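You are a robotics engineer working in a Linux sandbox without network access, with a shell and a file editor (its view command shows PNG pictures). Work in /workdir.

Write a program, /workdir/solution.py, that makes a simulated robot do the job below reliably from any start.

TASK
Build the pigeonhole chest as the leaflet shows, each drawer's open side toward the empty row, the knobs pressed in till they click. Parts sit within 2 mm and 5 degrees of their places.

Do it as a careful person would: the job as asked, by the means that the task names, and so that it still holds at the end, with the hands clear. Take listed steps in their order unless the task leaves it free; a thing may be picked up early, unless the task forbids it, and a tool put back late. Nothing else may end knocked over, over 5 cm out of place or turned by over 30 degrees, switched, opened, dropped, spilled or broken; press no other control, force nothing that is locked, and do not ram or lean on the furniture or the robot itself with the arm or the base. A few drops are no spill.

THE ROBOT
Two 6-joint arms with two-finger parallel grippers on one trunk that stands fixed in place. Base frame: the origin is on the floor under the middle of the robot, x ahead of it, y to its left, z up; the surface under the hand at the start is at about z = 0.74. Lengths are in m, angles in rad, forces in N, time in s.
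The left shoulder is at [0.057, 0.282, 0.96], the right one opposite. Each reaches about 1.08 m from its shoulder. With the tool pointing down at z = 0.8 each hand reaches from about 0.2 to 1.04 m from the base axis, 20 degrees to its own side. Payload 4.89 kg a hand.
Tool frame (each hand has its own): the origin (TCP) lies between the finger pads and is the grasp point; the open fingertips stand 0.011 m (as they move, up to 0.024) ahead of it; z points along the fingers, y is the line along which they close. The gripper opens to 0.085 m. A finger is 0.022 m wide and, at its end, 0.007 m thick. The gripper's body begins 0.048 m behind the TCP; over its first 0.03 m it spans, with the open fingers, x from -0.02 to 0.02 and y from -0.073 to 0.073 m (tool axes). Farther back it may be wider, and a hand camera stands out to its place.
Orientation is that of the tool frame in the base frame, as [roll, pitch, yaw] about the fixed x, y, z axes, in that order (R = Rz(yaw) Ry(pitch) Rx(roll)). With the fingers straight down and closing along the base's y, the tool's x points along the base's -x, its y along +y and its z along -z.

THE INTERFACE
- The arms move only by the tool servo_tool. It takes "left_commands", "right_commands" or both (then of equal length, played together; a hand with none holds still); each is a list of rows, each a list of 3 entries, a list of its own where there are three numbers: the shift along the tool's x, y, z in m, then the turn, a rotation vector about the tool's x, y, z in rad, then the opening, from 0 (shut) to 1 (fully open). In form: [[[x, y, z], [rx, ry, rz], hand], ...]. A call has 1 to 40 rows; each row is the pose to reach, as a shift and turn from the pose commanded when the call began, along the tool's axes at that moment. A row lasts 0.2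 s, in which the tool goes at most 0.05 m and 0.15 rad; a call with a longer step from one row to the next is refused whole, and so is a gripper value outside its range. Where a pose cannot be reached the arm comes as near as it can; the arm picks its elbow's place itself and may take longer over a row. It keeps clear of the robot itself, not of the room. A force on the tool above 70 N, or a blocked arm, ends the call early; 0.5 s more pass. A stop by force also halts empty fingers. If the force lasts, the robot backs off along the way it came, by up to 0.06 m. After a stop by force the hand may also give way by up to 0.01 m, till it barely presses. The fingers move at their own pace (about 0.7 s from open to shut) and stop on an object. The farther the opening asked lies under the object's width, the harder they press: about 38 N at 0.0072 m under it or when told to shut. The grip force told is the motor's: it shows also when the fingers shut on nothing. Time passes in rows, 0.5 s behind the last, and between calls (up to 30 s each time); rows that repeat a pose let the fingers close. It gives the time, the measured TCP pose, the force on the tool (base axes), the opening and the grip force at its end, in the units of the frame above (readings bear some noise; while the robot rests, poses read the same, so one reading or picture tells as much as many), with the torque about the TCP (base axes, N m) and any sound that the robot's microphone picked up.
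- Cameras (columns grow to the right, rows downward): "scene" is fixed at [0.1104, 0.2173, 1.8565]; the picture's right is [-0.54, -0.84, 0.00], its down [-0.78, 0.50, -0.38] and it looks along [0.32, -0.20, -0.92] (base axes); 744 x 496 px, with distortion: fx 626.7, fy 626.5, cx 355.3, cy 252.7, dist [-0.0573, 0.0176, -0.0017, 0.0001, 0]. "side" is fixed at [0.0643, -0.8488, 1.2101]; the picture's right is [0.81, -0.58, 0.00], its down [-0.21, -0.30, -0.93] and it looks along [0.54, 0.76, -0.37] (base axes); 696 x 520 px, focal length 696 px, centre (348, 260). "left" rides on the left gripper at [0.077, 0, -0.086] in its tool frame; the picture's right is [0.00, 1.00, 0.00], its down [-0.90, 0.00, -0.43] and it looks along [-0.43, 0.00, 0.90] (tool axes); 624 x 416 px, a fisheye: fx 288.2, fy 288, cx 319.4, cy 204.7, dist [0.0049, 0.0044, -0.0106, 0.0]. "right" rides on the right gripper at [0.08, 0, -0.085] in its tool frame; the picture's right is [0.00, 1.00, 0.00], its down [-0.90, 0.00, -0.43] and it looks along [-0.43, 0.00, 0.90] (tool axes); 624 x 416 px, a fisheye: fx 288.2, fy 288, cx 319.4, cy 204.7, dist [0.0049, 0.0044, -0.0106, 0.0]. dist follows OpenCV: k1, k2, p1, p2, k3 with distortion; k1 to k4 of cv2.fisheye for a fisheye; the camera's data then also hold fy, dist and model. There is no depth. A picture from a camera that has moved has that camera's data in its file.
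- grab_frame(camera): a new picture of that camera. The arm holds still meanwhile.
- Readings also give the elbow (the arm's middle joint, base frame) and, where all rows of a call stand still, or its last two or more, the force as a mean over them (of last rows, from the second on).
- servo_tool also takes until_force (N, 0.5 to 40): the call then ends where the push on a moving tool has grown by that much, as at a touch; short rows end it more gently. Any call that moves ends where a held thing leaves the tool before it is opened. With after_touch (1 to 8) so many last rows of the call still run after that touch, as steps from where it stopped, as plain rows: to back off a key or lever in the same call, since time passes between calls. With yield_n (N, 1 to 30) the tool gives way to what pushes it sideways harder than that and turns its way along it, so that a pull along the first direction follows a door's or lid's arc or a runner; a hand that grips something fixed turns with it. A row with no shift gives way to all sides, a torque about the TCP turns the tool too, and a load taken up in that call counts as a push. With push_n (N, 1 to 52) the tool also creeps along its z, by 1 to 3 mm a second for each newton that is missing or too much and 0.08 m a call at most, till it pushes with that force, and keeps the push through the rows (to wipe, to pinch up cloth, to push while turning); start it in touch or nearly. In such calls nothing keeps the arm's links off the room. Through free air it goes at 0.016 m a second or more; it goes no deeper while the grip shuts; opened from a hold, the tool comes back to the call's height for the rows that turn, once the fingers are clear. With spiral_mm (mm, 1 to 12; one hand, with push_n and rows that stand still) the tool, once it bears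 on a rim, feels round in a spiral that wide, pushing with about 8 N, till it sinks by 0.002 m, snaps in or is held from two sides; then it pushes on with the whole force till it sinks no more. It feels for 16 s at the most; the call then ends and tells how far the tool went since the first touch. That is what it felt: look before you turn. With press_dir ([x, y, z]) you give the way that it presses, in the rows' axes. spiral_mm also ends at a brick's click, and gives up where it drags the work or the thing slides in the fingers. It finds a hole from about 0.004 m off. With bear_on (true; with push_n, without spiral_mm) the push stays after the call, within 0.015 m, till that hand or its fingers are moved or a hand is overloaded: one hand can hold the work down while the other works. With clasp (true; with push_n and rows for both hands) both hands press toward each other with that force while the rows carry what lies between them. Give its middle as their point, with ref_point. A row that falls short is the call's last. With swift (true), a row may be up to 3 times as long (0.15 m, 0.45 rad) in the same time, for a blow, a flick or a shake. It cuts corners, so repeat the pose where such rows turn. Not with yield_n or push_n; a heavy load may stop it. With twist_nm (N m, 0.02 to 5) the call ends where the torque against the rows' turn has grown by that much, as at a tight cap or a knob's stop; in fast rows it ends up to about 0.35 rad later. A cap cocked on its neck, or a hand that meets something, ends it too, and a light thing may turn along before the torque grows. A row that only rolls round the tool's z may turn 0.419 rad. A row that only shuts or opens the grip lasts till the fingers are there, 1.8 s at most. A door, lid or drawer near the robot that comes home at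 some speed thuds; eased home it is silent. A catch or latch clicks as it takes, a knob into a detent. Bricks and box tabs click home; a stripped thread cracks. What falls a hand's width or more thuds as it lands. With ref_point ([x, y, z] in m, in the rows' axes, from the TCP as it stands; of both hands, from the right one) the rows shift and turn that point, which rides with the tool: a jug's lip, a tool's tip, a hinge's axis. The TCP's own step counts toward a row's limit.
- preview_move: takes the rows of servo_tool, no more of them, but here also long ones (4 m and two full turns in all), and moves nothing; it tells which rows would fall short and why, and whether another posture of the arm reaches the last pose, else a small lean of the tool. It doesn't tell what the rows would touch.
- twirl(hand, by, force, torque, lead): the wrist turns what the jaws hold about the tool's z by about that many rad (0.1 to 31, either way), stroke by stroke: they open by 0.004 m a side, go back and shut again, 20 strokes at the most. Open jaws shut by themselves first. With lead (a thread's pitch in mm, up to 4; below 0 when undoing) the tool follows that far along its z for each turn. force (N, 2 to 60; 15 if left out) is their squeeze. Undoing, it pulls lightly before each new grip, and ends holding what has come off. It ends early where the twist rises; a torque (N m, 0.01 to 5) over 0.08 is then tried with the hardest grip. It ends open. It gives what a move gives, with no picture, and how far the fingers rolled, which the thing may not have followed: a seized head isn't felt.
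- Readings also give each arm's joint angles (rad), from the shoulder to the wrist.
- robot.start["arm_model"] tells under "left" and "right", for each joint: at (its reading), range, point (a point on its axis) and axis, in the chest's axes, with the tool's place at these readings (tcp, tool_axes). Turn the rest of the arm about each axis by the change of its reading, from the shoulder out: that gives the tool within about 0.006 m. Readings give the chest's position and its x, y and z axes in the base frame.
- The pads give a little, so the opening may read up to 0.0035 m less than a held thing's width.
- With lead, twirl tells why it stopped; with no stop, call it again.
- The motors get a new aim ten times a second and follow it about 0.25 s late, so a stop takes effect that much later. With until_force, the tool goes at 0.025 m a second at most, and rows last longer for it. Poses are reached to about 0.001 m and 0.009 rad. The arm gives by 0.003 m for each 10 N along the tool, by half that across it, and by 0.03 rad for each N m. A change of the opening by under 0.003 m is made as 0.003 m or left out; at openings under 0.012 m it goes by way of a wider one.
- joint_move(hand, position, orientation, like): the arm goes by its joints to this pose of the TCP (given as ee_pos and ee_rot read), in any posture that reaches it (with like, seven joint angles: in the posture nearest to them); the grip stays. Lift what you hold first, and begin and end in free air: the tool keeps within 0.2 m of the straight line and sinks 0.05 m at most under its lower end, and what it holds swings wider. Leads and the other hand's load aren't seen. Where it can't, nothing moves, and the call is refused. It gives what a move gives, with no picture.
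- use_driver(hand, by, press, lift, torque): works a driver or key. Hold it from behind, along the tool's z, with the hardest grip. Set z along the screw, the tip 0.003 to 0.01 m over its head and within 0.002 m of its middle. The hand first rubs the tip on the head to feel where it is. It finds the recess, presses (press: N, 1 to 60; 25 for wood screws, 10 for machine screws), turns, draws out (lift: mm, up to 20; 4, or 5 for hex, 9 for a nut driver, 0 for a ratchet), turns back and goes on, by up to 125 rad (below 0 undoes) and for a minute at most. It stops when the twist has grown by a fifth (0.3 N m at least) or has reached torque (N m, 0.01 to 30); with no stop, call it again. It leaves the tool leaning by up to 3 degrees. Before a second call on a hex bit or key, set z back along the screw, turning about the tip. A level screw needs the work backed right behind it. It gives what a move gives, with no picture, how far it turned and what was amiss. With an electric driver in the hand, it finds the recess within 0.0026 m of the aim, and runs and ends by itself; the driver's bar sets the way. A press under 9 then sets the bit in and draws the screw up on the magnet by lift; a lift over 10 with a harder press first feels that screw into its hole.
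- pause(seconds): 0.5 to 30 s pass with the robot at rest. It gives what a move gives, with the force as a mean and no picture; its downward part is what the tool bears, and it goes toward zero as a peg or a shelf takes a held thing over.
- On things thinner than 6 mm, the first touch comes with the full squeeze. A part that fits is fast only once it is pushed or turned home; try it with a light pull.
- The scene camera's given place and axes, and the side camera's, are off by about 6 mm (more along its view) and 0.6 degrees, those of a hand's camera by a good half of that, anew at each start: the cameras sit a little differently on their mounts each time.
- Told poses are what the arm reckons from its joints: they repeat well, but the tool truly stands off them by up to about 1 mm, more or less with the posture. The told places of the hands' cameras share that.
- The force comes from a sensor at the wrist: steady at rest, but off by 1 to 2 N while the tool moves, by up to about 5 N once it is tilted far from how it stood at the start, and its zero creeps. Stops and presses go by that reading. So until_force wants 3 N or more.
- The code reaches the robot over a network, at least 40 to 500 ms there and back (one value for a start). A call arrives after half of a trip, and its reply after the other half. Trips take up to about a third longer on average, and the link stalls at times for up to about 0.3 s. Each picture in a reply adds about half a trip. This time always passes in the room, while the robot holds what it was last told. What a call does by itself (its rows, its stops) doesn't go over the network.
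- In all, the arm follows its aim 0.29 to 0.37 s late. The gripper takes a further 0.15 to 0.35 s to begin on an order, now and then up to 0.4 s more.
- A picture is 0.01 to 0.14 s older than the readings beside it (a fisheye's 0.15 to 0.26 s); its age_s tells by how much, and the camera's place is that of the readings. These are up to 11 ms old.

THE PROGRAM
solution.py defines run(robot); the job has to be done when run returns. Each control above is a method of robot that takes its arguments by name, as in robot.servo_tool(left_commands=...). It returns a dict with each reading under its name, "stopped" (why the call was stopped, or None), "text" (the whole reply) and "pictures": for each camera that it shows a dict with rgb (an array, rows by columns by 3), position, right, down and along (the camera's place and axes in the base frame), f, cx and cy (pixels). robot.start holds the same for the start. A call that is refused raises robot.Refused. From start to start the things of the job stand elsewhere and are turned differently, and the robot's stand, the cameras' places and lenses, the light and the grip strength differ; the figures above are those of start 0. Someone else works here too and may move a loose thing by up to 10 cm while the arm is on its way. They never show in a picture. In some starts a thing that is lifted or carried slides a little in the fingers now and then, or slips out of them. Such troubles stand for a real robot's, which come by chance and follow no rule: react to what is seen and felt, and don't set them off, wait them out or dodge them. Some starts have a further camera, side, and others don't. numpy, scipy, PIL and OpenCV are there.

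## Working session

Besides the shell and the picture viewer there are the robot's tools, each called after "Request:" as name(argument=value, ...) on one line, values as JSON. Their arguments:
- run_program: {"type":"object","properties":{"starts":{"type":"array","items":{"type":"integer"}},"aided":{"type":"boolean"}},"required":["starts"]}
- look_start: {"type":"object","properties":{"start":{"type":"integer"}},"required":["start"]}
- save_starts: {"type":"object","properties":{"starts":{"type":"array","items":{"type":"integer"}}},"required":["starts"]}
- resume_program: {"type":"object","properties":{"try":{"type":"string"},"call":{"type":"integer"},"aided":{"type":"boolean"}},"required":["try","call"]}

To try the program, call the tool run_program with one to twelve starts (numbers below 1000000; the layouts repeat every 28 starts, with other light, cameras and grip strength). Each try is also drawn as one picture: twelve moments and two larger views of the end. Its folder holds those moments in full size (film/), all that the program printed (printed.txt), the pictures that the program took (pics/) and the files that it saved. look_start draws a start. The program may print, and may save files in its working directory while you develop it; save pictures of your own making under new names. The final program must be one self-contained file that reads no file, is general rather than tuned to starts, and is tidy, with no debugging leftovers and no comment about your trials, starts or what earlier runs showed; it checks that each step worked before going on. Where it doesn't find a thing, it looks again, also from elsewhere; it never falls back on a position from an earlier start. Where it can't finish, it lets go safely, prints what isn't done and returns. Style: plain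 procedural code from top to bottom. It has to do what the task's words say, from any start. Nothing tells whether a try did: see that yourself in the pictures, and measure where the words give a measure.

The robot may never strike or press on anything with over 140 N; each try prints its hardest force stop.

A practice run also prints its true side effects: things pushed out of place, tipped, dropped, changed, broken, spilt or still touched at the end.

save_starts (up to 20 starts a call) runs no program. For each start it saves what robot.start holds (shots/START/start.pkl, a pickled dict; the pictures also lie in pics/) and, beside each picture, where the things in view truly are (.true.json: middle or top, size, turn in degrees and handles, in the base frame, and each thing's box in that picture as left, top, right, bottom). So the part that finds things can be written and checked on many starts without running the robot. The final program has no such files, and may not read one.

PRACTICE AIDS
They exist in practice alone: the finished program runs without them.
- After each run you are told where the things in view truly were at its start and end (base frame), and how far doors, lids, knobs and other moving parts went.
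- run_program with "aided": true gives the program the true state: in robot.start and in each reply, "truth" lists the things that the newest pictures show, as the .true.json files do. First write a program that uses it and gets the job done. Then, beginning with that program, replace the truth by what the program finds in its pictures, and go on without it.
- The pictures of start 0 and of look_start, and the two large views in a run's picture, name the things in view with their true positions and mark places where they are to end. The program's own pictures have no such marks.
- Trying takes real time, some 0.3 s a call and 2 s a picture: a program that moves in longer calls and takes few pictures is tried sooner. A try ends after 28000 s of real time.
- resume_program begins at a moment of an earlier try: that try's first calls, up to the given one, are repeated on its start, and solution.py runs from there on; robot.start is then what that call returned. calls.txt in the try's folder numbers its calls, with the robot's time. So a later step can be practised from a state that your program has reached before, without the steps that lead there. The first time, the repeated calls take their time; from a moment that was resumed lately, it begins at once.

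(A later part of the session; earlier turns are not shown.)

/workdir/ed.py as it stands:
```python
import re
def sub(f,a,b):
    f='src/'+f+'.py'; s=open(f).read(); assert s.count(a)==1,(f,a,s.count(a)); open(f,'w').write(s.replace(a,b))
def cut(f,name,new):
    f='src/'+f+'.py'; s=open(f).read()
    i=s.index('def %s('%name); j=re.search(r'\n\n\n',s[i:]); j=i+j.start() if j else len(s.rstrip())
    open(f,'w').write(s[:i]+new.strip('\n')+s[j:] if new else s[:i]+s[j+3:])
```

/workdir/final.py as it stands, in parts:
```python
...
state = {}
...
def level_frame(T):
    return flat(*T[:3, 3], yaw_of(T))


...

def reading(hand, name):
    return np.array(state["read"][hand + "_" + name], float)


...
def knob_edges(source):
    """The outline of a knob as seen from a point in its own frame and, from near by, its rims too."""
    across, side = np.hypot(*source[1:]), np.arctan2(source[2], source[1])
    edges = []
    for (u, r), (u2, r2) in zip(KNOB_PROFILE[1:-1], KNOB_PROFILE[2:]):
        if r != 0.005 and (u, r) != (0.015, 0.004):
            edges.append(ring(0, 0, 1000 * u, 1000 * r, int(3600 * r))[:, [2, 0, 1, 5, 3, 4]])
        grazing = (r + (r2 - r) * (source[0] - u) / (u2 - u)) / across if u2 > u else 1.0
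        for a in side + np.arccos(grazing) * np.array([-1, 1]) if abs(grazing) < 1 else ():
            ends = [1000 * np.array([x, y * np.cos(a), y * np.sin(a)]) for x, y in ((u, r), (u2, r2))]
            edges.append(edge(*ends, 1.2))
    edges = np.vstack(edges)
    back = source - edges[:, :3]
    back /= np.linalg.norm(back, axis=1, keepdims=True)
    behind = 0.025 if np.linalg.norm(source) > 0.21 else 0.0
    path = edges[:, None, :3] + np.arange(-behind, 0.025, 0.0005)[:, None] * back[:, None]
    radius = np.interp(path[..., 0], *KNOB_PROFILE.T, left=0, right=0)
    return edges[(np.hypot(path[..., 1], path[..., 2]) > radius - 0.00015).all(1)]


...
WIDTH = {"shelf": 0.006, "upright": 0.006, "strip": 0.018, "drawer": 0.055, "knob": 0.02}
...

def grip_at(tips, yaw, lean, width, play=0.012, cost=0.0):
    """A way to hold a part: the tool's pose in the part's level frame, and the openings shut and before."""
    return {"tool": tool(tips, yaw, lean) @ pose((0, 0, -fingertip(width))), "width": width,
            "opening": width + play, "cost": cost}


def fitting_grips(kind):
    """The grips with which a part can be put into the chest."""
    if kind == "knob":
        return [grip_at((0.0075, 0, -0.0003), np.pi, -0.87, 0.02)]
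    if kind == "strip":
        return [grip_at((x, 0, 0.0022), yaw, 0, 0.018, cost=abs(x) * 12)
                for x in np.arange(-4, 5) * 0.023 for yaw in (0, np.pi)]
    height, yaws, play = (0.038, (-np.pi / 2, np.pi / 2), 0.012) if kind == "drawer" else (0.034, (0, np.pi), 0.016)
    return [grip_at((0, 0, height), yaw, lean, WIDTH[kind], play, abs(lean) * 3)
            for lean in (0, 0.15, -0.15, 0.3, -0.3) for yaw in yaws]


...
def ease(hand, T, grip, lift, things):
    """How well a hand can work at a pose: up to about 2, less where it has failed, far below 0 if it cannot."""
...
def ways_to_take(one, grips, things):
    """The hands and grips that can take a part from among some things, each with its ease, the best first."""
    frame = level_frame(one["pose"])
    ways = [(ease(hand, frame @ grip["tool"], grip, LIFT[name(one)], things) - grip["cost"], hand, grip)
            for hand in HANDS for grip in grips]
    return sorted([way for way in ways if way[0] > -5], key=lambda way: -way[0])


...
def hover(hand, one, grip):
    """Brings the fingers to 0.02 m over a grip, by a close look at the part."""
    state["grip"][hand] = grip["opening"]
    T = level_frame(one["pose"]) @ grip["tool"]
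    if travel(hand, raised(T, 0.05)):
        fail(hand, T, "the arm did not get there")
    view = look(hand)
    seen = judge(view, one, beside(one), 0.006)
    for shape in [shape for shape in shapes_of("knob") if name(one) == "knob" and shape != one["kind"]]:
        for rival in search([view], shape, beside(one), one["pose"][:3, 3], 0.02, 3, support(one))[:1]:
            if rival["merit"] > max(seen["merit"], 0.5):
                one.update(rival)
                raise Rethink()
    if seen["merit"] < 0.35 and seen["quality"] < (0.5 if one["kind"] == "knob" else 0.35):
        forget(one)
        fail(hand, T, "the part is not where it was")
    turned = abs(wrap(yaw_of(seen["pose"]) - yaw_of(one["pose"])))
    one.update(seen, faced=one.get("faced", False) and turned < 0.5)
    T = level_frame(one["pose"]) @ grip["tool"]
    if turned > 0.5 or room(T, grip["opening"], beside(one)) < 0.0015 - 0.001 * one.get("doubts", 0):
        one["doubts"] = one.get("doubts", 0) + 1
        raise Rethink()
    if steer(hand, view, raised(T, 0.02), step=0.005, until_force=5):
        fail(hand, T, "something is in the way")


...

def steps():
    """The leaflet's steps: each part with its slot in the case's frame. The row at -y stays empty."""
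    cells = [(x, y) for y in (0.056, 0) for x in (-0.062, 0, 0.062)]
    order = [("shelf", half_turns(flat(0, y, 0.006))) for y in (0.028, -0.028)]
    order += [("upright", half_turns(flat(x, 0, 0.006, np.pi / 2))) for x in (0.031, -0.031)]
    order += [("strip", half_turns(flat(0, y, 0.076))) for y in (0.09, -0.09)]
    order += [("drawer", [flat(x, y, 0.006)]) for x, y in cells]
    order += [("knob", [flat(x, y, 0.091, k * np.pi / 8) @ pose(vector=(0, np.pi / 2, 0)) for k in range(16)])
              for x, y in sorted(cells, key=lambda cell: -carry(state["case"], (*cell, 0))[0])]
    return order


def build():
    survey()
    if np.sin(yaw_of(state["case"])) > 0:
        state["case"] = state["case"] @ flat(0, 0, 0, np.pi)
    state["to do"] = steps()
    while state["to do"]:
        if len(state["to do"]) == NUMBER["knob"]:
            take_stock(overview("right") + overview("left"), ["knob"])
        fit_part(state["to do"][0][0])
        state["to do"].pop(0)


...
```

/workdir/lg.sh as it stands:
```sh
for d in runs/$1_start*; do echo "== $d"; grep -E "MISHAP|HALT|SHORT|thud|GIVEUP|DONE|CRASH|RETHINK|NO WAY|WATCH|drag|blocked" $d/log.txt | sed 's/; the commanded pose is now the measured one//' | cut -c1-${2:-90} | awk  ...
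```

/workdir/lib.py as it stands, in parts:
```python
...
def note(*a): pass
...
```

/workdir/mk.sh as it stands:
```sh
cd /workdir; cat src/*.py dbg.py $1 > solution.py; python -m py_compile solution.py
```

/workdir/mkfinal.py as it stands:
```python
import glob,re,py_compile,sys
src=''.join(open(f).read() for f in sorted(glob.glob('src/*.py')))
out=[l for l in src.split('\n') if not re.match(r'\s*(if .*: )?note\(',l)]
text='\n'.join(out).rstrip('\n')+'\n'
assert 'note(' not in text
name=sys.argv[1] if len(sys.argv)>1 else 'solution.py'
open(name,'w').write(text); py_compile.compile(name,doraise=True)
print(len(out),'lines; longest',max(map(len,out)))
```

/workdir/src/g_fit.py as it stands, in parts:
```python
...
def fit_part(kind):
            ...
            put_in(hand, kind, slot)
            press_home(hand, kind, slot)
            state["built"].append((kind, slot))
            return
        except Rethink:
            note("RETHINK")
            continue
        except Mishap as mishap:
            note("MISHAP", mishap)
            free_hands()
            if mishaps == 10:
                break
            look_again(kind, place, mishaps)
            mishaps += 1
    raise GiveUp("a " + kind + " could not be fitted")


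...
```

```bash
cd /workdir && python - <<'E'
from ed import *
sub('b_move','''def reading(hand, name):
    return np.array(state["read"][hand + "_" + name], float)''','''def reading(hand, what):
    return np.array(state["read"][hand + "_" + what], float)''')
sub('d_see','''    behind = 0.025 if np.linalg.norm(source) > 0.21 else 0.0
    path = edges[:, None, :3] + np.arange(-behind, 0.025''','''    beyond = 0.025 if np.linalg.norm(source) > 0.21 else 0.0
    path = edges[:, None, :3] + np.arange(-beyond, 0.025''')
sub('g_fit','def steps():','def leaflet_steps():')
sub('g_fit','= steps()','= leaflet_steps()')
sub('f_work','width, play=0.012, cost=0.0):','width, wider=0.012, cost=0.0):')
sub('f_work','"opening": width + play,','"opening": width + wider,')
sub('f_work','''    height, yaws, play = (0.038, (-np.pi / 2, np.pi / 2), 0.012) if kind == "drawer" else (0.034, (0, np.pi), 0.016)
    return [grip_at((0, 0, height), yaw, lean, WIDTH[kind], play, abs(lean) * 3)''','''    height, yaws, wider = (0.038, (-np.pi / 2, np.pi / 2), 0.012) if kind == "drawer" else (0.034, (0, np.pi), 0.016)
    return [grip_at((0, 0, height), yaw, lean, WIDTH[kind], wider, abs(lean) * 3)''')
sub('f_work','''    frame = level_frame(one["pose"])
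    ways = [(ease(hand, frame @ grip''','''    T = level_frame(one["pose"])
    ways = [(ease(hand, T @ grip''')
sub('g_fit','''            note("MISHAP", mishap)
''','''            note("MISHAP", mishap)
            print("Trouble with the %s: %s." % (kind, mishap))
''')
E
python mkfinal.py final.py; sh mk.sh; rm -rf src_035; cp -r src src_035
```

```text
1734 lines; longest 120
```

Request:
run_program(starts=[164,165,166,167,168,169,170,171,172,173,174,175])

```text
start 164: the program ran to its end; ended at 1821 s after 589 calls; force stops 0; side effects: none; picture: runs/035_start164/film.png
truly, at the start (base frame, m): pigeonhole case middle [0.699, -0.137, 0.782], turned 82.0 degrees; slotted shelf middle [0.66, 0.17, 0.781], turned -90.0 degrees; slotted shelf middle [0.7, 0.17, 0.781], turned -90.0 degrees; slotted upright middle [0.74, 0.17, 0.781], turned -90.0 degrees; slotted upright middle [0.78, 0.17, 0.781], turned -90.0 degrees; small drawer middle [0.72, -0.359, 0.775], turned 122.0 degrees; small drawer middle [0.926, -0.376, 0.775], turned -81.0 degrees; small drawer middle [0.606, -0.502, 0.775], turned -20.0 degrees; small drawer middle [0.82, -0.365, 0.775], turned -139.0 degrees; small drawer middle [0.509, -0.194, 0.775], turned 57.0 degrees; small drawer middle [0.699, -0.539, 0.775], turned -51.0 degrees; edge strip middle [0.491, -0.018, 0.745], turned -91.0 degrees; edge strip middle [0.5, -0.413, 0.745], turned -93.0 degrees; maple knob middle [0.627, 0.059, 0.75], turned 143.0 degrees; maple knob middle [0.55, 0.045, 0.75], turned -73.0 degrees; maple knob middle [0.583, 0.342, 0.75], turned -174.0 degrees
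truly, at the end (base frame, m): pigeonhole case middle [0.7, -0.137, 0.782], turned 82.0 degrees; slotted shelf middle [0.727, -0.141, 0.781], turned -98.0 degrees; slotted shelf middle [0.672, -0.133, 0.781], turned -98.0 degrees; slotted upright middle [0.695, -0.168, 0.781], turned -8.0 degrees; slotted upright middle [0.704, -0.106, 0.781], turned -8.0 degrees; small drawer middle [0.755, -0.145, 0.781], turned -98.0 degrees; small drawer middle [0.69, -0.198, 0.781], turned -98.0 degrees; small drawer middle [0.699, -0.137, 0.781], turned -98.0 degrees; small drawer middle [0.708, -0.075, 0.781], turned -98.0 degrees; small drawer middle [0.764, -0.084, 0.781], turned -98.0 degrees; small drawer middle [0.746, -0.206, 0.781], turned -98.0 degrees; edge strip middle [0.789, -0.15, 0.821], turned -98.0 degrees; edge strip middle [0.611, -0.124, 0.821], turned 81.0 degrees; maple knob middle [0.69, -0.198, 0.823], turned 159.0 degrees; maple knob middle [0.746, -0.206, 0.823], turned -145.0 degrees; maple knob middle [0.764, -0.084, 0.823], turned 130.0 degrees

start 165: the program ran to its end; ended at 1780 s after 672 calls; force stops 0; side effects: none; picture: runs/035_start165/film.png
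truly, at the start (base frame, m): pigeonhole case middle [0.579, 0.029, 0.782], turned -73.0 degrees; slotted shelf middle [0.56, 0.27, 0.781], turned -90.0 degrees; slotted shelf middle [0.6, 0.27, 0.781], turned -90.0 degrees; slotted upright middle [0.64, 0.27, 0.781], turned -90.0 degrees; slotted upright middle [0.68, 0.27, 0.781], turned -90.0 degrees; small drawer middle [0.454, -0.189, 0.775], turned -23.0 degrees; small drawer middle [0.561, -0.505, 0.775], turned -66.0 degrees; small drawer middle [0.573, -0.403, 0.775], turned -67.0 degrees; small drawer middle [0.599, -0.176, 0.775], turned 91.0 degrees; small drawer middle [0.415, -0.373, 0.775], turned 108.0 degrees; small drawer middle [0.724, -0.269, 0.775], turned -180.0 degrees; edge strip middle [0.419, 0.059, 0.745], turned -95.0 degrees; edge strip middle [0.385, -0.198, 0.745], turned 92.0 degrees; maple knob middle [0.367, 0.272, 0.75], turned 17.0 degrees; maple knob middle [0.728, 0.253, 0.748], turned 10.0 degrees; maple knob middle [0.492, 0.18, 0.75], turned 59.0 degrees
truly, at the end (base frame, m): pigeonhole case middle [0.579, 0.029, 0.782], turned -73.0 degrees; slotted shelf middle [0.606, 0.037, 0.781], turned -74.0 degrees; slotted shelf middle [0.552, 0.021, 0.781], turned -73.0 degrees; slotted upright middle [0.588, -0.001, 0.781], turned 16.0 degrees; slotted upright middle [0.57, 0.058, 0.781], turned 17.0 degrees; small drawer middle [0.579, 0.029, 0.781], turned -73.0 degrees; small drawer middle [0.562, 0.088, 0.781], turned -73.0 degrees; small drawer middle [0.65, -0.015, 0.781], turned -74.0 degrees; small drawer middle [0.615, 0.104, 0.781], turned -73.0 degrees; small drawer middle [0.633, 0.045, 0.781], turned -74.0 degrees; small drawer middle [0.597, -0.031, 0.781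], turned -73.0 degrees; edge strip middle [0.493, 0.003, 0.821], turned -73.0 degrees; edge strip middle [0.666, 0.055, 0.821], turned 107.0 degrees; maple knob middle [0.579, 0.029, 0.823], turned 141.0 degrees; maple knob middle [0.615, 0.104, 0.823], turned 51.0 degrees; maple knob middle [0.597, -0.031, 0.823], turned -120.0 degrees
Trouble with the strip: the fingers did not close on the part.
Trouble with the knob: the part slipped out of the fingers.

start 166: the program ran to its end; ended at 1394 s after 564 calls; force stops 0; side effects: none; picture: runs/035_start166/film.png
truly, at the start (base frame, m): pigeonhole case middle [0.63, -0.04, 0.782], turned -77.0 degrees; slotted shelf middle [0.61, 0.22, 0.781], turned -90.0 degrees; slotted shelf middle [0.65, 0.22, 0.781], turned -90.0 degrees; slotted upright middle [0.69, 0.22, 0.781], turned -90.0 degrees; slotted upright middle [0.73, 0.22, 0.781], turned -90.0 degrees; small drawer middle [0.517, -0.224, 0.775], turned 124.0 degrees; small drawer middle [0.608, -0.395, 0.775], turned 142.0 degrees; small drawer middle [0.523, -0.479, 0.775], turned -84.0 degrees; small drawer middle [0.68, -0.268, 0.775], turned -165.0 degrees; small drawer middle [0.863, -0.374, 0.775], turned -171.0 degrees; small drawer middle [0.722, -0.386, 0.775], turned 120.0 degrees; edge strip middle [0.472, -0.059, 0.745], turned -91.0 degrees; edge strip middle [0.444, -0.297, 0.745], turned -88.0 degrees; maple knob middle [0.423, 0.186, 0.75], turned 136.0 degrees; maple knob middle [0.624, 0.371, 0.75], turned 144.0 degrees; maple knob middle [0.444, 0.332, 0.75], turned -77.0 degrees
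truly, at the end (base frame, m): pigeonhole case middle [0.63, -0.04, 0.782], turned -77.0 degrees; slotted shelf middle [0.658, -0.034, 0.781], turned -77.0 degrees; slotted shelf middle [0.602, -0.047, 0.781], turned -77.0 degrees; slotted upright middle [0.637, -0.07, 0.781], turned 13.0 degrees; slotted upright middle [0.623, -0.011, 0.781], turned 13.0 degrees; small drawer middle [0.67, 0.033, 0.781], turned -77.0 degrees; small drawer middle [0.615, 0.02, 0.781], turned -77.0 degrees; small drawer middle [0.684, -0.028, 0.781], turned -77.0 degrees; small drawer middle [0.63, -0.04, 0.781], turned -77.0 degrees; small drawer middle [0.644, -0.1, 0.781], turned -77.0 degrees; small drawer middle [0.699, -0.088, 0.781], turned -77.0 degrees; edge strip middle [0.542, -0.061, 0.821], turned -76.0 degrees; edge strip middle [0.718, -0.02, 0.821], turned -77.0 degrees; maple knob middle [0.63, -0.04, 0.823], turned 127.0 degrees; maple knob middle [0.67, 0.033, 0.823], turned 154.0 degrees; maple knob middle [0.699, -0.088, 0.823], turned 141.0 degrees

start 167: the program ran to its end; ended at 1782 s after 652 calls; force stops 0; side effects: none; picture: runs/035_start167/film.png
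truly, at the start (base frame, m): pigeonhole case middle [0.617, -0.005, 0.782], turned -92.0 degrees; slotted shelf middle [0.61, 0.27, 0.781], turned -90.0 degrees; slotted shelf middle [0.65, 0.27, 0.781], turned -90.0 degrees; slotted upright middle [0.69, 0.27, 0.781], turned -90.0 degrees; slotted upright middle [0.73, 0.27, 0.781], turned -90.0 degrees; small drawer middle [0.609, -0.216, 0.775], turned 41.0 degrees; small drawer middle [0.46, -0.11, 0.775], turned 113.0 degrees; small drawer middle [0.703, -0.168, 0.775], turned -156.0 degrees; small drawer middle [0.887, -0.359, 0.775], turned 32.0 degrees; small drawer middle [0.629, -0.372, 0.775], turned 10.0 degrees; small drawer middle [0.782, -0.466, 0.775], turned -167.0 degrees; edge strip middle [0.435, 0.055, 0.745], turned 91.0 degrees; edge strip middle [0.5, -0.357, 0.745], turned 75.0 degrees; maple knob middle [0.571, 0.288, 0.75], turned -119.0 degrees; maple knob middle [0.439, 0.342, 0.75], turned 65.0 degrees; maple knob middle [0.488, 0.046, 0.75], turned -66.0 degrees
truly, at the end (base frame, m): pigeonhole case middle [0.616, -0.005, 0.782], turned -91.0 degrees; slotted shelf middle [0.644, -0.006, 0.781], turned -91.0 degrees; slotted shelf middle [0.588, -0.004, 0.781], turned -91.0 degrees; slotted upright middle [0.615, -0.035, 0.781], turned -1.0 degrees; slotted upright middle [0.617, 0.026, 0.781], turned -1.0 degrees; small drawer middle [0.672, -0.006, 0.781], turned -92.0 degrees; small drawer middle [0.674, 0.056, 0.781], turned -92.0 degrees; small drawer middle [0.614, -0.066, 0.781], turned -91.0 degrees; small drawer middle [0.617, -0.005, 0.781], turned -91.0 degrees; small drawer middle [0.671, -0.069, 0.781], turned -91.0 degrees; small drawer middle [0.618, 0.057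, 0.781], turned -92.0 degrees; edge strip middle [0.707, -0.008, 0.821], turned 89.0 degrees; edge strip middle [0.526, -0.003, 0.821], turned 89.0 degrees; maple knob middle [0.617, -0.005, 0.823], turned 158.0 degrees; maple knob middle [0.614, -0.066, 0.823], turned 158.0 degrees; maple knob middle [0.618, 0.057, 0.823], turned -158.0 degrees
Trouble with the drawer: the part is not where it was.
Trouble with the knob: the part slipped out of the fingers.

start 168: the program ran to its end; ended at 1003 s after 240 calls; force stops 0; side effects: none; picture: runs/035_start168/film.png
truly, at the start (base frame, m): pigeonhole case middle [0.596, 0.059, 0.782], turned -89.0 degrees; slotted shelf middle [0.56, 0.32, 0.781], turned -90.0 degrees; slotted shelf middle [0.6, 0.32, 0.781], turned -90.0 degrees; slotted upright middle [0.64, 0.32, 0.781], turned -90.0 degrees; slotted upright middle [0.68, 0.32, 0.781], turned -90.0 degrees; small drawer middle [0.636, -0.28, 0.775], turned -167.0 degrees; small drawer middle [0.547, -0.129, 0.775], turned -122.0 degrees; small drawer middle [0.445, -0.123, 0.775], turned -35.0 degrees; small drawer middle [0.673, -0.124, 0.775], turned 108.0 degrees; small drawer middle [0.537, -0.316, 0.775], turned -178.0 degrees; small drawer middle [0.717, -0.413, 0.775], turned 95.0 degrees; edge strip middle [0.45, 0.085, 0.745], turned -96.0 degrees; edge strip middle [0.441, -0.3, 0.745], turned -89.0 degrees; maple knob middle [0.384, 0.161, 0.75], turned -52.0 degrees; maple knob middle [0.509, 0.426, 0.75], turned -63.0 degrees; maple knob middle [0.396, 0.217, 0.75], turned -83.0 degrees
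truly, at the end (base frame, m): pigeonhole case middle [0.596, 0.059, 0.782], turned -89.0 degrees; slotted shelf middle [0.624, 0.059, 0.781], turned 90.0 degrees; slotted shelf middle [0.568, 0.058, 0.781], turned 90.0 degrees; slotted upright middle [0.596, 0.028, 0.781], turned -180.0 degrees; slotted upright middle [0.68, 0.32, 0.781], turned -90.0 degrees; small drawer middle [0.636, -0.28, 0.775], turned -167.0 degrees; small drawer middle [0.547, -0.129, 0.775], turned -122.0 degrees; small drawer middle [0.445, -0.123, 0.775], turned -35.0 degrees; small drawer middle [0.673, -0.124, 0.775], turned 108.0 degrees; small drawer middle [0.537, -0.316, 0.775], turned -178.0 degrees; small drawer middle [0.717, -0.413, 0.775], turned 95.0 degrees; edge strip middle [0.45, 0.085, 0.745], turned -96.0 degrees; edge strip middle [0.441, -0.3, 0.745], turned -89.0 degrees; maple knob middle [0.384, 0.161, 0.75], turned -52.0 degrees; maple knob middle [0.509, 0.426, 0.75], turned -63.0 degrees; maple knob middle [0.396, 0.217, 0.75], turned -83.0 degrees
Trouble with the upright: there is no room for the fingers.
Trouble with the upright: there is no room for the fingers.
Trouble with the upright: there is no room for the fingers.
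Trouble with the upright: there is no room for the fingers.
Trouble with the upright: there is no room for the fingers.
Trouble with the upright: there is no room for the fingers.
Trouble with the upright: there is no room for the fingers.
Trouble with the upright: there is no room for the fingers.
Trouble with the upright: there is no room for the fingers.
Trouble with the upright: there is no room for the fingers.
Trouble with the upright: there is no room for the fingers.
Not finished: a upright could not be fitted. Still to fit: 1 x upright, 2 x strip, 6 x drawer, 6 x knob.

start 169: the program ran to its end; ended at 1723 s after 599 calls; force stops 0; side effects: none; picture: runs/035_start169/film.png
truly, at the start (base frame, m): pigeonhole case middle [0.675, -0.05, 0.782], turned -90.0 degrees; slotted shelf middle [0.66, 0.22, 0.781], turned -90.0 degrees; slotted shelf middle [0.7, 0.22, 0.781], turned -90.0 degrees; slotted upright middle [0.74, 0.22, 0.781], turned -90.0 degrees; slotted upright middle [0.78, 0.22, 0.781], turned -90.0 degrees; small drawer middle [0.587, -0.239, 0.775], turned 32.0 degrees; small drawer middle [0.578, -0.374, 0.775], turned 86.0 degrees; small drawer middle [0.63, -0.484, 0.775], turned -141.0 degrees; small drawer middle [0.697, -0.389, 0.775], turned -11.0 degrees; small drawer middle [0.745, -0.506, 0.775], turned -17.0 degrees; small drawer middle [0.745, -0.235, 0.775], turned -82.0 degrees; edge strip middle [0.458, 0.084, 0.745], turned 88.0 degrees; edge strip middle [0.501, -0.281, 0.745], turned -82.0 degrees; maple knob middle [0.617, 0.192, 0.75], turned 124.0 degrees; maple knob middle [0.522, -0.132, 0.75], turned 3.0 degrees; maple knob middle [0.54, 0.099, 0.75], turned 35.0 degrees
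truly, at the end (base frame, m): pigeonhole case middle [0.675, -0.05, 0.782], turned -90.0 degrees; slotted shelf middle [0.703, -0.05, 0.781], turned -90.0 degrees; slotted shelf middle [0.647, -0.05, 0.781], turned -90.0 degrees; slotted upright middle [0.675, -0.081, 0.781], turned 0.0 degrees; slotted upright middle [0.675, -0.019, 0.781], turned 0.0 degrees; small drawer middle [0.675, 0.011, 0.781], turned -90.0 degrees; small drawer middle [0.731, 0.012, 0.781], turned -90.0 degrees; small drawer middle [0.732, -0.05, 0.781], turned -90.0 degrees; small drawer middle [0.675, -0.051, 0.781], turned -90.0 degrees; small drawer middle [0.675, -0.112, 0.781], turned -90.0 degrees; small drawer middle [0.731, -0.112, 0.781], turned -90.0 degrees; edge strip middle [0.766, -0.05, 0.821], turned 90.0 degrees; edge strip middle [0.586, -0.05, 0.821], turned -90.0 degrees; maple knob middle [0.675, -0.112, 0.823], turned 152.0 degrees; maple knob middle [0.731, -0.112, 0.823], turned 134.0 degrees; maple knob middle [0.732, -0.05, 0.823], turned 137.0 degrees
Trouble with the drawer: the part is not where it was.

start 170: the program ran to its end; ended at 1701 s after 588 calls; force stops 0; side effects: none; picture: runs/035_start170/film.png
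truly, at the start (base frame, m): pigeonhole case middle [0.525, 0.05, 0.782], turned -90.0 degrees; slotted shelf middle [0.51, 0.32, 0.781], turned -90.0 degrees; slotted shelf middle [0.55, 0.32, 0.781], turned -90.0 degrees; slotted upright middle [0.59, 0.32, 0.781], turned -90.0 degrees; slotted upright middle [0.63, 0.32, 0.781], turned -90.0 degrees; small drawer middle [0.65, -0.246, 0.775], turned 164.0 degrees; small drawer middle [0.361, -0.047, 0.775], turned -13.0 degrees; small drawer middle [0.492, -0.412, 0.775], turned -134.0 degrees; small drawer middle [0.538, -0.133, 0.775], turned 158.0 degrees; small drawer middle [0.432, -0.186, 0.775], turned -90.0 degrees; small drawer middle [0.651, -0.434, 0.775], turned 159.0 degrees; edge strip middle [0.379, 0.128, 0.745], turned -100.0 degrees; edge strip middle [0.387, -0.362, 0.745], turned -72.0 degrees; maple knob middle [0.459, 0.497, 0.75], turned -163.0 degrees; maple knob middle [0.583, 0.44, 0.75], turned 5.0 degrees; maple knob middle [0.35, 0.33, 0.75], turned 40.0 degrees
truly, at the end (base frame, m): pigeonhole case middle [0.526, 0.05, 0.782], turned -90.0 degrees; slotted shelf middle [0.554, 0.05, 0.781], turned 90.0 degrees; slotted shelf middle [0.497, 0.05, 0.781], turned 90.0 degrees; slotted upright middle [0.526, 0.019, 0.781], turned -180.0 degrees; slotted upright middle [0.526, 0.081, 0.781], turned 180.0 degrees; small drawer middle [0.526, 0.112, 0.781], turned -90.0 degrees; small drawer middle [0.526, -0.012, 0.781], turned -90.0 degrees; small drawer middle [0.581, 0.051, 0.781], turned -90.0 degrees; small drawer middle [0.581, -0.011, 0.781], turned -90.0 degrees; small drawer middle [0.582, 0.112, 0.781], turned -90.0 degrees; small drawer middle [0.525, 0.051, 0.781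], turned -90.0 degrees; edge strip middle [0.436, 0.05, 0.821], turned -90.0 degrees; edge strip middle [0.616, 0.05, 0.821], turned 90.0 degrees; maple knob middle [0.581, -0.011, 0.823], turned 135.0 degrees; maple knob middle [0.581, 0.051, 0.823], turned 137.0 degrees; maple knob middle [0.525, 0.051, 0.823], turned 143.0 degrees

start 171: the program ran to its end; ended at 1725 s after 663 calls; force stops 0; side effects: none; picture: runs/035_start171/film.png
truly, at the start (base frame, m): pigeonhole case middle [0.675, -0.05, 0.782], turned -90.0 degrees; slotted shelf middle [0.66, 0.22, 0.781], turned -90.0 degrees; slotted shelf middle [0.7, 0.22, 0.781], turned -90.0 degrees; slotted upright middle [0.74, 0.22, 0.781], turned -90.0 degrees; slotted upright middle [0.78, 0.22, 0.781], turned -90.0 degrees; small drawer middle [0.785, -0.296, 0.775], turned 88.0 degrees; small drawer middle [0.611, -0.328, 0.775], turned -6.0 degrees; small drawer middle [0.59, -0.535, 0.775], turned 96.0 degrees; small drawer middle [0.884, -0.412, 0.775], turned -39.0 degrees; small drawer middle [0.637, -0.43, 0.775], turned 122.0 degrees; small drawer middle [0.686, -0.55, 0.775], turned -10.0 degrees; edge strip middle [0.54, -0.049, 0.745], turned -94.0 degrees; edge strip middle [0.642, -0.222, 0.745], turned -3.0 degrees; maple knob middle [0.488, -0.052, 0.75], turned 87.0 degrees; maple knob middle [0.772, 0.086, 0.75], turned 162.0 degrees; maple knob middle [0.649, 0.094, 0.75], turned 80.0 degrees
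truly, at the end (base frame, m): pigeonhole case middle [0.675, -0.05, 0.782], turned -90.0 degrees; slotted shelf middle [0.704, -0.05, 0.781], turned -90.0 degrees; slotted shelf middle [0.647, -0.05, 0.781], turned -90.0 degrees; slotted upright middle [0.675, -0.082, 0.781], turned 0.0 degrees; slotted upright middle [0.675, -0.019, 0.781], turned 0.0 degrees; small drawer middle [0.675, 0.012, 0.781], turned -90.0 degrees; small drawer middle [0.676, -0.05, 0.781], turned -90.0 degrees; small drawer middle [0.731, 0.012, 0.781], turned -90.0 degrees; small drawer middle [0.675, -0.112, 0.781], turned -90.0 degrees; small drawer middle [0.732, -0.05, 0.781], turned -90.0 degrees; small drawer middle [0.732, -0.113, 0.781], turned -90.0 degrees; edge strip middle [0.585, -0.05, 0.821], turned -90.0 degrees; edge strip middle [0.766, -0.05, 0.821], turned 90.0 degrees; maple knob middle [0.732, -0.05, 0.823], turned 138.0 degrees; maple knob middle [0.675, -0.112, 0.823], turned 162.0 degrees; maple knob middle [0.676, -0.05, 0.823], turned -109.0 degrees
Trouble with the knob: the part is not where it was.

start 172: the program ran to its end; ended at 1629 s after 615 calls; force stops 0; side effects: none; picture: runs/035_start172/film.png
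truly, at the start (base frame, m): pigeonhole case middle [0.601, -0.026, 0.782], turned -173.0 degrees; slotted shelf middle [0.56, 0.22, 0.781], turned -90.0 degrees; slotted shelf middle [0.6, 0.22, 0.781], turned -90.0 degrees; slotted upright middle [0.64, 0.22, 0.781], turned -90.0 degrees; slotted upright middle [0.68, 0.22, 0.781], turned -90.0 degrees; small drawer middle [0.435, -0.227, 0.775], turned -134.0 degrees; small drawer middle [0.439, -0.401, 0.775], turned 155.0 degrees; small drawer middle [0.556, -0.308, 0.775], turned -93.0 degrees; small drawer middle [0.673, -0.192, 0.775], turned 124.0 degrees; small drawer middle [0.722, -0.344, 0.775], turned 40.0 degrees; small drawer middle [0.591, -0.408, 0.775], turned 137.0 degrees; edge strip middle [0.445, -0.024, 0.745], turned -97.0 degrees; edge strip middle [0.477, -0.5, 0.745], turned -2.0 degrees; maple knob middle [0.418, 0.305, 0.753], turned 101.0 degrees; maple knob middle [0.427, 0.389, 0.75], turned 138.0 degrees; maple knob middle [0.526, 0.129, 0.75], turned 77.0 degrees
truly, at the end (base frame, m): pigeonhole case middle [0.601, -0.027, 0.782], turned -173.0 degrees; slotted shelf middle [0.605, -0.055, 0.781], turned -173.0 degrees; slotted shelf middle [0.597, 0.001, 0.781], turned -173.0 degrees; slotted upright middle [0.571, -0.031, 0.781], turned -83.0 degrees; slotted upright middle [0.632, -0.023, 0.781], turned -83.0 degrees; small drawer middle [0.609, -0.082, 0.781], turned -173.0 degrees; small drawer middle [0.539, -0.035, 0.781], turned -172.0 degrees; small drawer middle [0.67, -0.074, 0.781], turned -173.0 degrees; small drawer middle [0.547, -0.09, 0.781], turned -173.0 degrees; small drawer middle [0.662, -0.019, 0.781], turned -173.0 degrees; small drawer middle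 [0.601, -0.026, 0.781], turned -173.0 degrees; edge strip middle [0.59, 0.062, 0.821], turned -173.0 degrees; edge strip middle [0.612, -0.117, 0.821], turned 7.0 degrees; maple knob middle [0.601, -0.026, 0.823], turned 153.0 degrees; maple knob middle [0.67, -0.074, 0.823], turned 146.0 degrees; maple knob middle [0.539, -0.035, 0.823], turned -94.0 degrees

start 173: the program ran to its end; ended at 1648 s after 627 calls; force stops 0; side effects: none; picture: runs/035_start173/film.png
truly, at the start (base frame, m): pigeonhole case middle [0.568, 0.058, 0.782], turned -90.0 degrees; slotted shelf middle [0.56, 0.32, 0.781], turned -90.0 degrees; slotted shelf middle [0.6, 0.32, 0.781], turned -90.0 degrees; slotted upright middle [0.64, 0.32, 0.781], turned -90.0 degrees; slotted upright middle [0.68, 0.32, 0.781], turned -90.0 degrees; small drawer middle [0.613, -0.16, 0.775], turned -161.0 degrees; small drawer middle [0.445, -0.455, 0.775], turned -75.0 degrees; small drawer middle [0.494, -0.153, 0.775], turned -98.0 degrees; small drawer middle [0.544, -0.267, 0.775], turned -146.0 degrees; small drawer middle [0.733, -0.234, 0.775], turned -33.0 degrees; small drawer middle [0.596, -0.37, 0.775], turned -151.0 degrees; edge strip middle [0.362, 0.077, 0.745], turned -86.0 degrees; edge strip middle [0.411, -0.158, 0.745], turned -74.0 degrees; maple knob middle [0.434, 0.162, 0.75], turned 98.0 degrees; maple knob middle [0.639, 0.205, 0.75], turned 125.0 degrees; maple knob middle [0.423, 0.006, 0.75], turned -37.0 degrees
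truly, at the end (base frame, m): pigeonhole case middle [0.567, 0.058, 0.782], turned -90.0 degrees; slotted shelf middle [0.595, 0.058, 0.781], turned 90.0 degrees; slotted shelf middle [0.539, 0.058, 0.781], turned 90.0 degrees; slotted upright middle [0.567, 0.027, 0.781], turned -180.0 degrees; slotted upright middle [0.567, 0.089, 0.781], turned -180.0 degrees; small drawer middle [0.567, 0.059, 0.781], turned -90.0 degrees; small drawer middle [0.623, 0.058, 0.781], turned -90.0 degrees; small drawer middle [0.623, 0.12, 0.781], turned -90.0 degrees; small drawer middle [0.567, 0.121, 0.781], turned -90.0 degrees; small drawer middle [0.567, -0.004, 0.781], turned -90.0 degrees; small drawer middle [0.623, -0.004, 0.781], turned -90.0 degrees; edge strip middle [0.658, 0.058, 0.821], turned -90.0 degrees; edge strip middle [0.477, 0.058, 0.821], turned -90.0 degrees; maple knob middle [0.567, -0.004, 0.823], turned -114.0 degrees; maple knob middle [0.567, 0.059, 0.823], turned 169.0 degrees; maple knob middle [0.623, 0.058, 0.823], turned -132.0 degrees

start 174: the program ran to its end; ended at 1764 s after 669 calls; force stops 0; side effects: none; picture: runs/035_start174/film.png
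truly, at the start (base frame, m): pigeonhole case middle [0.575, 0.0, 0.782], turned -90.0 degrees; slotted shelf middle [0.56, 0.27, 0.781], turned -90.0 degrees; slotted shelf middle [0.6, 0.27, 0.781], turned -90.0 degrees; slotted upright middle [0.64, 0.27, 0.781], turned -90.0 degrees; slotted upright middle [0.68, 0.27, 0.781], turned -90.0 degrees; small drawer middle [0.556, -0.202, 0.775], turned -145.0 degrees; small drawer middle [0.694, -0.402, 0.775], turned -162.0 degrees; small drawer middle [0.595, -0.292, 0.775], turned 42.0 degrees; small drawer middle [0.493, -0.302, 0.775], turned -111.0 degrees; small drawer middle [0.496, -0.434, 0.775], turned -153.0 degrees; small drawer middle [0.677, -0.168, 0.775], turned -12.0 degrees; edge strip middle [0.378, -0.185, 0.745], turned 82.0 degrees; edge strip middle [0.432, -0.353, 0.745], turned 91.0 degrees; maple knob middle [0.663, 0.142, 0.75], turned 10.0 degrees; maple knob middle [0.44, 0.366, 0.75], turned -145.0 degrees; maple knob middle [0.426, 0.415, 0.75], turned -109.0 degrees
truly, at the end (base frame, m): pigeonhole case middle [0.576, 0.0, 0.782], turned -90.0 degrees; slotted shelf middle [0.604, 0.0, 0.781], turned -90.0 degrees; slotted shelf middle [0.547, 0.0, 0.781], turned -90.0 degrees; slotted upright middle [0.576, -0.031, 0.781], turned 0.0 degrees; slotted upright middle [0.576, 0.031, 0.781], turned 0.0 degrees; small drawer middle [0.576, 0.062, 0.781], turned -90.0 degrees; small drawer middle [0.576, 0.0, 0.781], turned -90.0 degrees; small drawer middle [0.632, -0.063, 0.781], turned -90.0 degrees; small drawer middle [0.632, 0.062, 0.781], turned -90.0 degrees; small drawer middle [0.632, 0.0, 0.781], turned -90.0 degrees; small drawer middle [0.576, -0.061, 0.781], turned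 -90.0 degrees; edge strip middle [0.666, 0.0, 0.821], turned 90.0 degrees; edge strip middle [0.485, -0.001, 0.821], turned -90.0 degrees; maple knob middle [0.576, -0.061, 0.823], turned 116.0 degrees; maple knob middle [0.632, 0.0, 0.823], turned 146.0 degrees; maple knob middle [0.632, 0.062, 0.823], turned 134.0 degrees
Trouble with the knob: the part slipped out of the fingers.

start 175: the program ran to its end; ended at 1707 s after 636 calls; force stops 0; side effects: none; picture: runs/035_start175/film.png
truly, at the start (base frame, m): pigeonhole case middle [0.734, 0.058, 0.782], turned -177.0 degrees; slotted shelf middle [0.71, 0.32, 0.781], turned -90.0 degrees; slotted shelf middle [0.75, 0.32, 0.781], turned -90.0 degrees; slotted upright middle [0.79, 0.32, 0.781], turned -90.0 degrees; slotted upright middle [0.83, 0.32, 0.781], turned -90.0 degrees; small drawer middle [0.686, -0.141, 0.775], turned -54.0 degrees; small drawer middle [0.836, -0.139, 0.775], turned 76.0 degrees; small drawer middle [0.947, -0.207, 0.775], turned -103.0 degrees; small drawer middle [0.699, -0.421, 0.775], turned -149.0 degrees; small drawer middle [0.779, -0.274, 0.775], turned -151.0 degrees; small drawer middle [0.797, -0.453, 0.775], turned -19.0 degrees; edge strip middle [0.555, 0.052, 0.745], turned -99.0 degrees; edge strip middle [0.587, -0.231, 0.745], turned -77.0 degrees; maple knob middle [0.536, 0.192, 0.75], turned 98.0 degrees; maple knob middle [0.675, 0.199, 0.75], turned 26.0 degrees; maple knob middle [0.585, 0.197, 0.75], turned 1.0 degrees
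truly, at the end (base frame, m): pigeonhole case middle [0.733, 0.057, 0.782], turned -177.0 degrees; slotted shelf middle [0.735, 0.03, 0.781], turned -177.0 degrees; slotted shelf middle [0.732, 0.085, 0.781], turned -177.0 degrees; slotted upright middle [0.703, 0.056, 0.781], turned 93.0 degrees; slotted upright middle [0.764, 0.059, 0.781], turned 93.0 degrees; small drawer middle [0.798, 0.005, 0.781], turned -177.0 degrees; small drawer middle [0.674, -0.001, 0.781], turned -177.0 degrees; small drawer middle [0.672, 0.055, 0.781], turned -177.0 degrees; small drawer middle [0.737, 0.002, 0.781], turned -177.0 degrees; small drawer middle [0.795, 0.061, 0.781], turned -177.0 degrees; small drawer middle [0.733, 0.058, 0.781], turned -177.0 degrees; edge strip middle [0.728, 0.147, 0.821], turned 3.0 degrees; edge strip middle [0.738, -0.033, 0.821], turned 3.0 degrees; maple knob middle [0.795, 0.061, 0.823], turned 139.0 degrees; maple knob middle [0.674, -0.001, 0.823], turned 105.0 degrees; maple knob middle [0.737, 0.002, 0.823], turned -87.0 degrees
```

```bash
cd /workdir; sh lg.sh 035 120; for d in runs/035_*; do echo -n "$(grep -c 'SOUND.*snap' $d/log.txt) "; done
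```

```text
== runs/035_start164
1814 v171 DONE
== runs/035_start165
 461 v55 MISHAP the fingers did not close on the part
1546 v175 RETHINK
1565 v176 HALT  stopped in row 23 (left hand): the held thing left the tool
1571 v176 MISHAP the part slipped out of the fingers
1775 v210 DONE
== runs/035_start166
1389 v171 DONE
== runs/035_start167
 728 v97 MISHAP the part is not where it was
1189 v150 HALT  stopped in row 4 (left hand): the held thing left the tool
1191 v150 MISHAP the part slipped out of the fingers
1777 v200 DONE
== runs/035_start168
 331 v38 MISHAP there is no room for the fingers
     (+1)
 418 v45 RETHINK
 418 v45 MISHAP there is no room for the fingers
     (+1)
 579 v60 RETHINK
 579 v60 MISHAP there is no room for the fingers
 628 v64 RETHINK
 628 v64 MISHAP there is no room for the fingers
     (+1)
 787 v79 RETHINK
 787 v79 MISHAP there is no room for the fingers
 838 v83 RETHINK
 838 v83 MISHAP there is no room for the fingers
     (+1)
 998 v98 RETHINK
 998 v98 MISHAP there is no room for the fingers
 998 v98 GIVEUP a upright could not be fitted 
== runs/035_start169
 907 v103 MISHAP the part is not where it was
1717 v182 DONE
== runs/035_start170
 540 v59 WATCH 0.04 0.3
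1696 v169 DONE
== runs/035_start171
 455 v62 drag right [0.00 0.00 0.03 2.22 2.22 -0.00] [-55.4 23.0 0.0 0.0 -0.0 -120.0]
1191 v152 MISHAP the part is not where it was
1720 v207 DONE
== runs/035_start172
 480 v58 drag left [0.00 0.00 0.03 2.22 2.22 -0.00] [-9.6 23.1 0.0 0.0 -0.0 -50.0]
1623 v181 DONE
== runs/035_start173
1642 v183 DONE
== runs/035_start174
1322 v163 MISHAP the part slipped out of the fingers
1464 v180 SOUND ['heard: thud, thud']
1758 v205 DONE
== runs/035_start175
1702 v201 DONE
6 6 6 6 0 6 6 6 6 6 6 6 
```

```bash
cd /workdir && sed -n '1,200p' runs/035_start168/log.txt | grep -vE "case |in hand|off |down " | cut -c1-200 | head -60; echo; grep -B8 -A12 "did not close" runs/035_start165/log.txt | cut -c1-180; echo; grep -B14 -A6 "thud" runs/035_start174/log.txt | cut -c1-180
```

```text
  84 v17 stock drawer 6 1.00(636,-281) 0.96(674,-125) 0.95(718,-414) 0.92(446,-122) 0.92(547,-129) 0.82(537,-316) 0.62(766,-124)
  84 v17 stock strip 2 0.87(450,84) 0.87(441,-301) 0.48(489,-553) 0.41(763,-553)
  84 v17 stock knob 6 1.00(378,168) 1.00(394,224) 1.00(505,433) 1.00(438,489) 0.92(385,356) 0.85(510,215) 0.39(737,-187)
  84 v17 PLAN shelf left [0.56 0.32 0.75 -0.00 -0.00 -1.57] [0.00 -0.00 0.06 -3.14 0.00 0.00]
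 121 v18 hover shelf 0.6741 0.6741 0.8658 [0.2 1.4 -0.1 0.2 0.5 -1.4]
 128 v18 closed 0.006 35.5 [-0.40 -0.30 0.20]
 160 v24 OFF shelf [-0.2 0.3 62.3 0.5 -0.7 -3.0] 0.6169
 188 v24 PRESSED shelf 0 -0.663 
 189 v24 PLAN shelf left [0.60 0.32 0.75 -0.00 -0.00 -1.57] [0.00 -0.00 0.06 -3.14 0.00 0.00]
 194 v25 hover shelf 0.7562 0.7562 0.8658 [0.2 1.2 -0.1 0.0 0.6 -1.7]
 201 v25 closed 0.006 35.5 [-0.50 -0.60 0.50]
 232 v31 OFF shelf [0.3 0.3 61.5 -0.2 2.2 -3.7] 0.5767
 260 v31 PRESSED shelf 0 -0.763 
 261 v31 PLAN upright left [0.64 0.32 0.75 -0.00 -0.00 -1.57] [0.00 -0.00 0.06 -3.14 0.00 0.00]
 266 v32 hover upright 0.712 0.712 0.8156 [0.4 1.2 0.1 1.0 0.1 0.2]
 273 v32 closed 0.006 35.7 [0.30 0.10 0.80]
 301 v38 OFF upright [0.5 0.1 61.7 -0.2 -8.1 -1.7] 0.5547
 329 v38 PRESSED upright 0 -0.763 
 331 v38 MISHAP there is no room for the fingers
 342 v41 stock upright 1 0.92(680,320) 0.45(558,320) 0.44(639,321)
 342 v41 stock drawer 6 1.00(636,-281) 0.98(446,-124) 0.95(718,-414) 0.85(673,-125) 0.83(548,-130) 0.82(537,-316)
 342 v41 stock strip 2 0.87(450,84) 0.87(441,-301)
 342 v41 stock knob 6 1.00(504,432) 1.00(436,489) 1.00(378,168) 1.00(394,224) 0.92(385,356) 0.82(511,214)
 342 v41 MISHAP there is no room for the fingers
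 385 v44 stock upright 1 0.91(678,320) 0.49(558,322) 0.40(638,322)
 385 v44 stock drawer 6 1.00(636,-281) 0.95(718,-414) 0.94(446,-123) 0.85(673,-125) 0.83(548,-130) 0.82(537,-316) 0.37(520,340)
 385 v44 stock strip 2 0.87(450,84) 0.87(441,-301)
 385 v44 stock knob 6 1.00(504,432) 1.00(435,489) 1.00(378,168) 1.00(394,224) 0.92(385,356) 0.80(511,214)
 385 v44 PLAN upright left [0.68 0.32 0.75 0.00 -0.00 -1.56] [0.00 -0.00 0.06 -3.14 0.00 0.00]
 418 v45 hover upright 0.7139 0.7139 0.8156 [0.4 1.9 -0.1 1.7 0.0 0.8]
 418 v45 RETHINK
 418 v45 MISHAP there is no room for the fingers
 433 v48 stock upright 1 0.90(678,320) 0.59(558,323) 0.40(639,321)
 433 v48 stock drawer 6 1.00(636,-281) 0.95(718,-414) 0.93(446,-123) 0.84(548,-129) 0.82(537,-316) 0.81(673,-124)
 433 v48 stock strip 2 0.87(450,84) 0.87(441,-301)
 433 v48 stock knob 6 1.00(504,431) 1.00(435,489) 1.00(378,168) 1.00(394,224) 0.92(385,356) 0.88(511,214)
 499 v56 stock upright 1 0.85(680,319)
 499 v56 stock drawer 6 0.98(636,-281) 0.97(718,-414) 0.93(548,-129) 0.89(444,-123) 0.89(537,-318) 0.88(674,-124) 0.46(765,-116) 0.35 back(620,272)
 499 v56 stock strip 2 0.87(449,84) 0.83(441,-301) 0.49(886,-553) 0.35(340,-184)
 499 v56 stock knob 6 1.00(378,166) 1.00(438,489) 1.00(505,431) 0.98(384,356) 0.94(510,214) 0.87(394,224) 0.36(506,251)
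 499 v56 MISHAP there is no room for the fingers
 546 v59 stock upright 1 0.92(678,320) 0.46(558,321) 0.38(637,308)
 546 v59 stock drawer 6 0.98(636,-281) 0.97(718,-414) 0.95(446,-123) 0.89(537,-318) 0.86(548,-129) 0.84(673,-124) 0.46 side(793,-37)
 546 v59 stock strip 2 0.87(449,84) 0.83(441,-301)
 546 v59 stock knob 6 1.00(504,431) 1.00(378,166) 1.00(438,489) 0.98(384,356) 0.94(510,214) 0.87(394,224)
 546 v59 PLAN upright left [0.68 0.32 0.75 0.00 -0.00 -1.56] [0.00 -0.00 0.06 -3.14 0.00 0.00]
 579 v60 hover upright 0.6867 0.6867 0.8156 [0.8 2.0 -0.0 1.7 -0.0 -0.2]
 579 v60 RETHINK
 579 v60 MISHAP there is no room for the fingers
 593 v63 stock upright 1 0.91(678,320) 0.48(558,324) 0.38(637,324)
 593 v63 stock drawer 6 0.98(636,-281) 0.97(718,-414) 0.96(446,-123) 0.89(537,-318) 0.84(673,-125) 0.82(547,-130)
 593 v63 stock strip 2 0.87(449,84) 0.83(441,-301)
 593 v63 stock knob 6 1.00(504,431) 1.00(378,166) 1.00(438,489) 0.98(384,356) 0.87(394,224) 0.81(511,214)
 593 v63 PLAN upright left [0.68 0.32 0.75 0.00 -0.00 -1.56] [0.00 -0.00 0.06 -3.14 0.00 0.00]
 628 v64 hover upright 0.618 0.618 0.8156 [0.2 1.9 -0.1 1.8 -0.0 0.3]
 628 v64 RETHINK
 628 v64 MISHAP there is no room for the fingers
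 641 v67 stock upright 1 0.93(678,320) 0.48(558,318) 0.46(640,321)
 641 v67 stock drawer 6 1.00(446,-123) 0.98(636,-281) 0.97(718,-414) 0.89(537,-318) 0.83(548,-130) 0.82(673,-125)
 641 v67 stock strip 2 0.87(449,84) 0.83(441,-301)

 418 v54 case 0.8105 [-0.7 1.5 -0.6 6.9 2.8 10.8]
 418 v54   in hand 0.6734 [-0.3 0.0 0.3 0.5 -0.3 2.5 1.8] [117, 149]
 418 v54 OFF strip [0.4 0.1 1.0 2.8 -4.7 -2.6] 0.6734
 419 v54 down strip 0.01715 [-0.40 0.40 -0.40]
 438 v54 PRESSED strip 0 -1.263 
 440 v54 PLAN strip right [0.42 0.06 0.74 -0.00 0.00 1.49] [0.09 0.00 0.03 0.00 3.14 0.00]
 451 v55 hover strip 0.7562 0.6242 0.5778 [-0.6 1.1 -0.0 -0.0 -0.0 0.3]
 458 v55 closed 0 26.7 [-0.10 0.20 1.40]
 461 v55 MISHAP the fingers did not close on the part
 472 v56 find case 0.841 [0.7 0.9 -0.4 4.3 -0.1 -0.5]
 479 v58 stock strip 1 0.90(399,-21) 0.45(746,99) 0.43(335,-108)
 479 v58 stock drawer 6 1.00(453,-188) 0.98(562,-505) 0.92(574,-403) 0.87(725,-268) 0.86(596,-179) 0.77(416,-373)
 479 v58 stock knob 6 1.00(415,396) 1.00(547,465) 0.97(730,244) 0.83(489,172) 0.78(361,271) 0.75(519,240)
 479 v58 PLAN strip left [0.40 -0.02 0.74 0.00 -0.00 1.47] [0.00 -0.00 0.03 -3.14 0.00 0.00]
 515 v59 hover strip 0.8632 0.8632 1 [-0.1 -0.0 0.0 0.0 0.5 -0.5]
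 522 v59 closed 0.018 33.1 [-0.10 -0.40 0.10]
 532 v61 case 0.8435 [0.3 -0.4 -0.1 5.3 0.0 2.1]
 532 v61 case 0.8477 [-2.2 1.6 -0.1 3.8 2.8 11.6]
 532 v61   in hand 0.8179 [0.2 -1.4 0.7 -0.6 -4.0 8.4 0.5] [158, 188]
 532 v61 off [-0.1 -0.5 17.3 -4.1 -8.9 -10.7]
 534 v63 case 0.8186 [-0.1 -0.0 0.0 5.3 -0.2 0.1]

1294 v162 SOUND ['heard: snap']
1296 v162 pushed [-4.90 4.00 25.90] -2.063
1299 v162 PRESSED knob 25 -1.663  snap
1300 v162 relocate knob left [0.52 0.33 0.75 0.25 0.19 -1.86] [0.01 0.00 0.02 -2.52 1.87 0.00] [0.54 0.45 0.75 -0.00 -0.00 -2.09]
1312 v163 hover knob 0.4701 0.8191 1 [-0.3 0.9 -0.4 2.3 -1.1 10.4]
1318 v163 closed 0.0299 33.1 [-0.20 0.00 0.50]
1322 v163 MISHAP the part slipped out of the fingers
1327 v164 find case 0.6474 [-1.6 -0.2 0.0 5.0 2.7 1.4]
1337 v166 stock knob 3 0.93(417,121) 0.77(656,142) 0.54(574,384)
1399 v174 stock knob 3 0.97(416,121) 0.96(655,141) 0.44(563,361) 0.42(802,381)
1443 v176 on top case 0.36(593,-65) 0.31 head(527,2) 0.30 head(528,-32)
1454 v178 on top block
1464 v180 on top rack
1464 v180 relocate knob left [0.42 0.12 0.75 0.00 -0.00 1.84] [0.00 -0.00 0.02 -3.14 0.00 0.00] [0.45 0.48 0.75 -0.00 -0.00 -2.62]
1464 v180 SOUND ['heard: thud, thud']
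1481 v181 hover knob 0.5434 0.7592 1 [0.2 0.2 -0.0 -0.0 0.5 -0.4]
1488 v181 closed 0.0197 32.9 [-0.10 0.40 0.20]
1506 v182 stock knob 3 0.96(655,141) 0.87(453,478)
1506 v182 PLAN knob left [0.45 0.48 0.75 0.00 0.00 -2.65] [-0.01 0.00 0.02 2.85 -0.00 1.32]
1512 v183 hover knob 0.5 0.8868 1 [0.7 0.1 -0.2 -0.0 3.2 30.5]
1518 v183 closed 0.02 32.6 [-1.90 -1.70 0.60]
```

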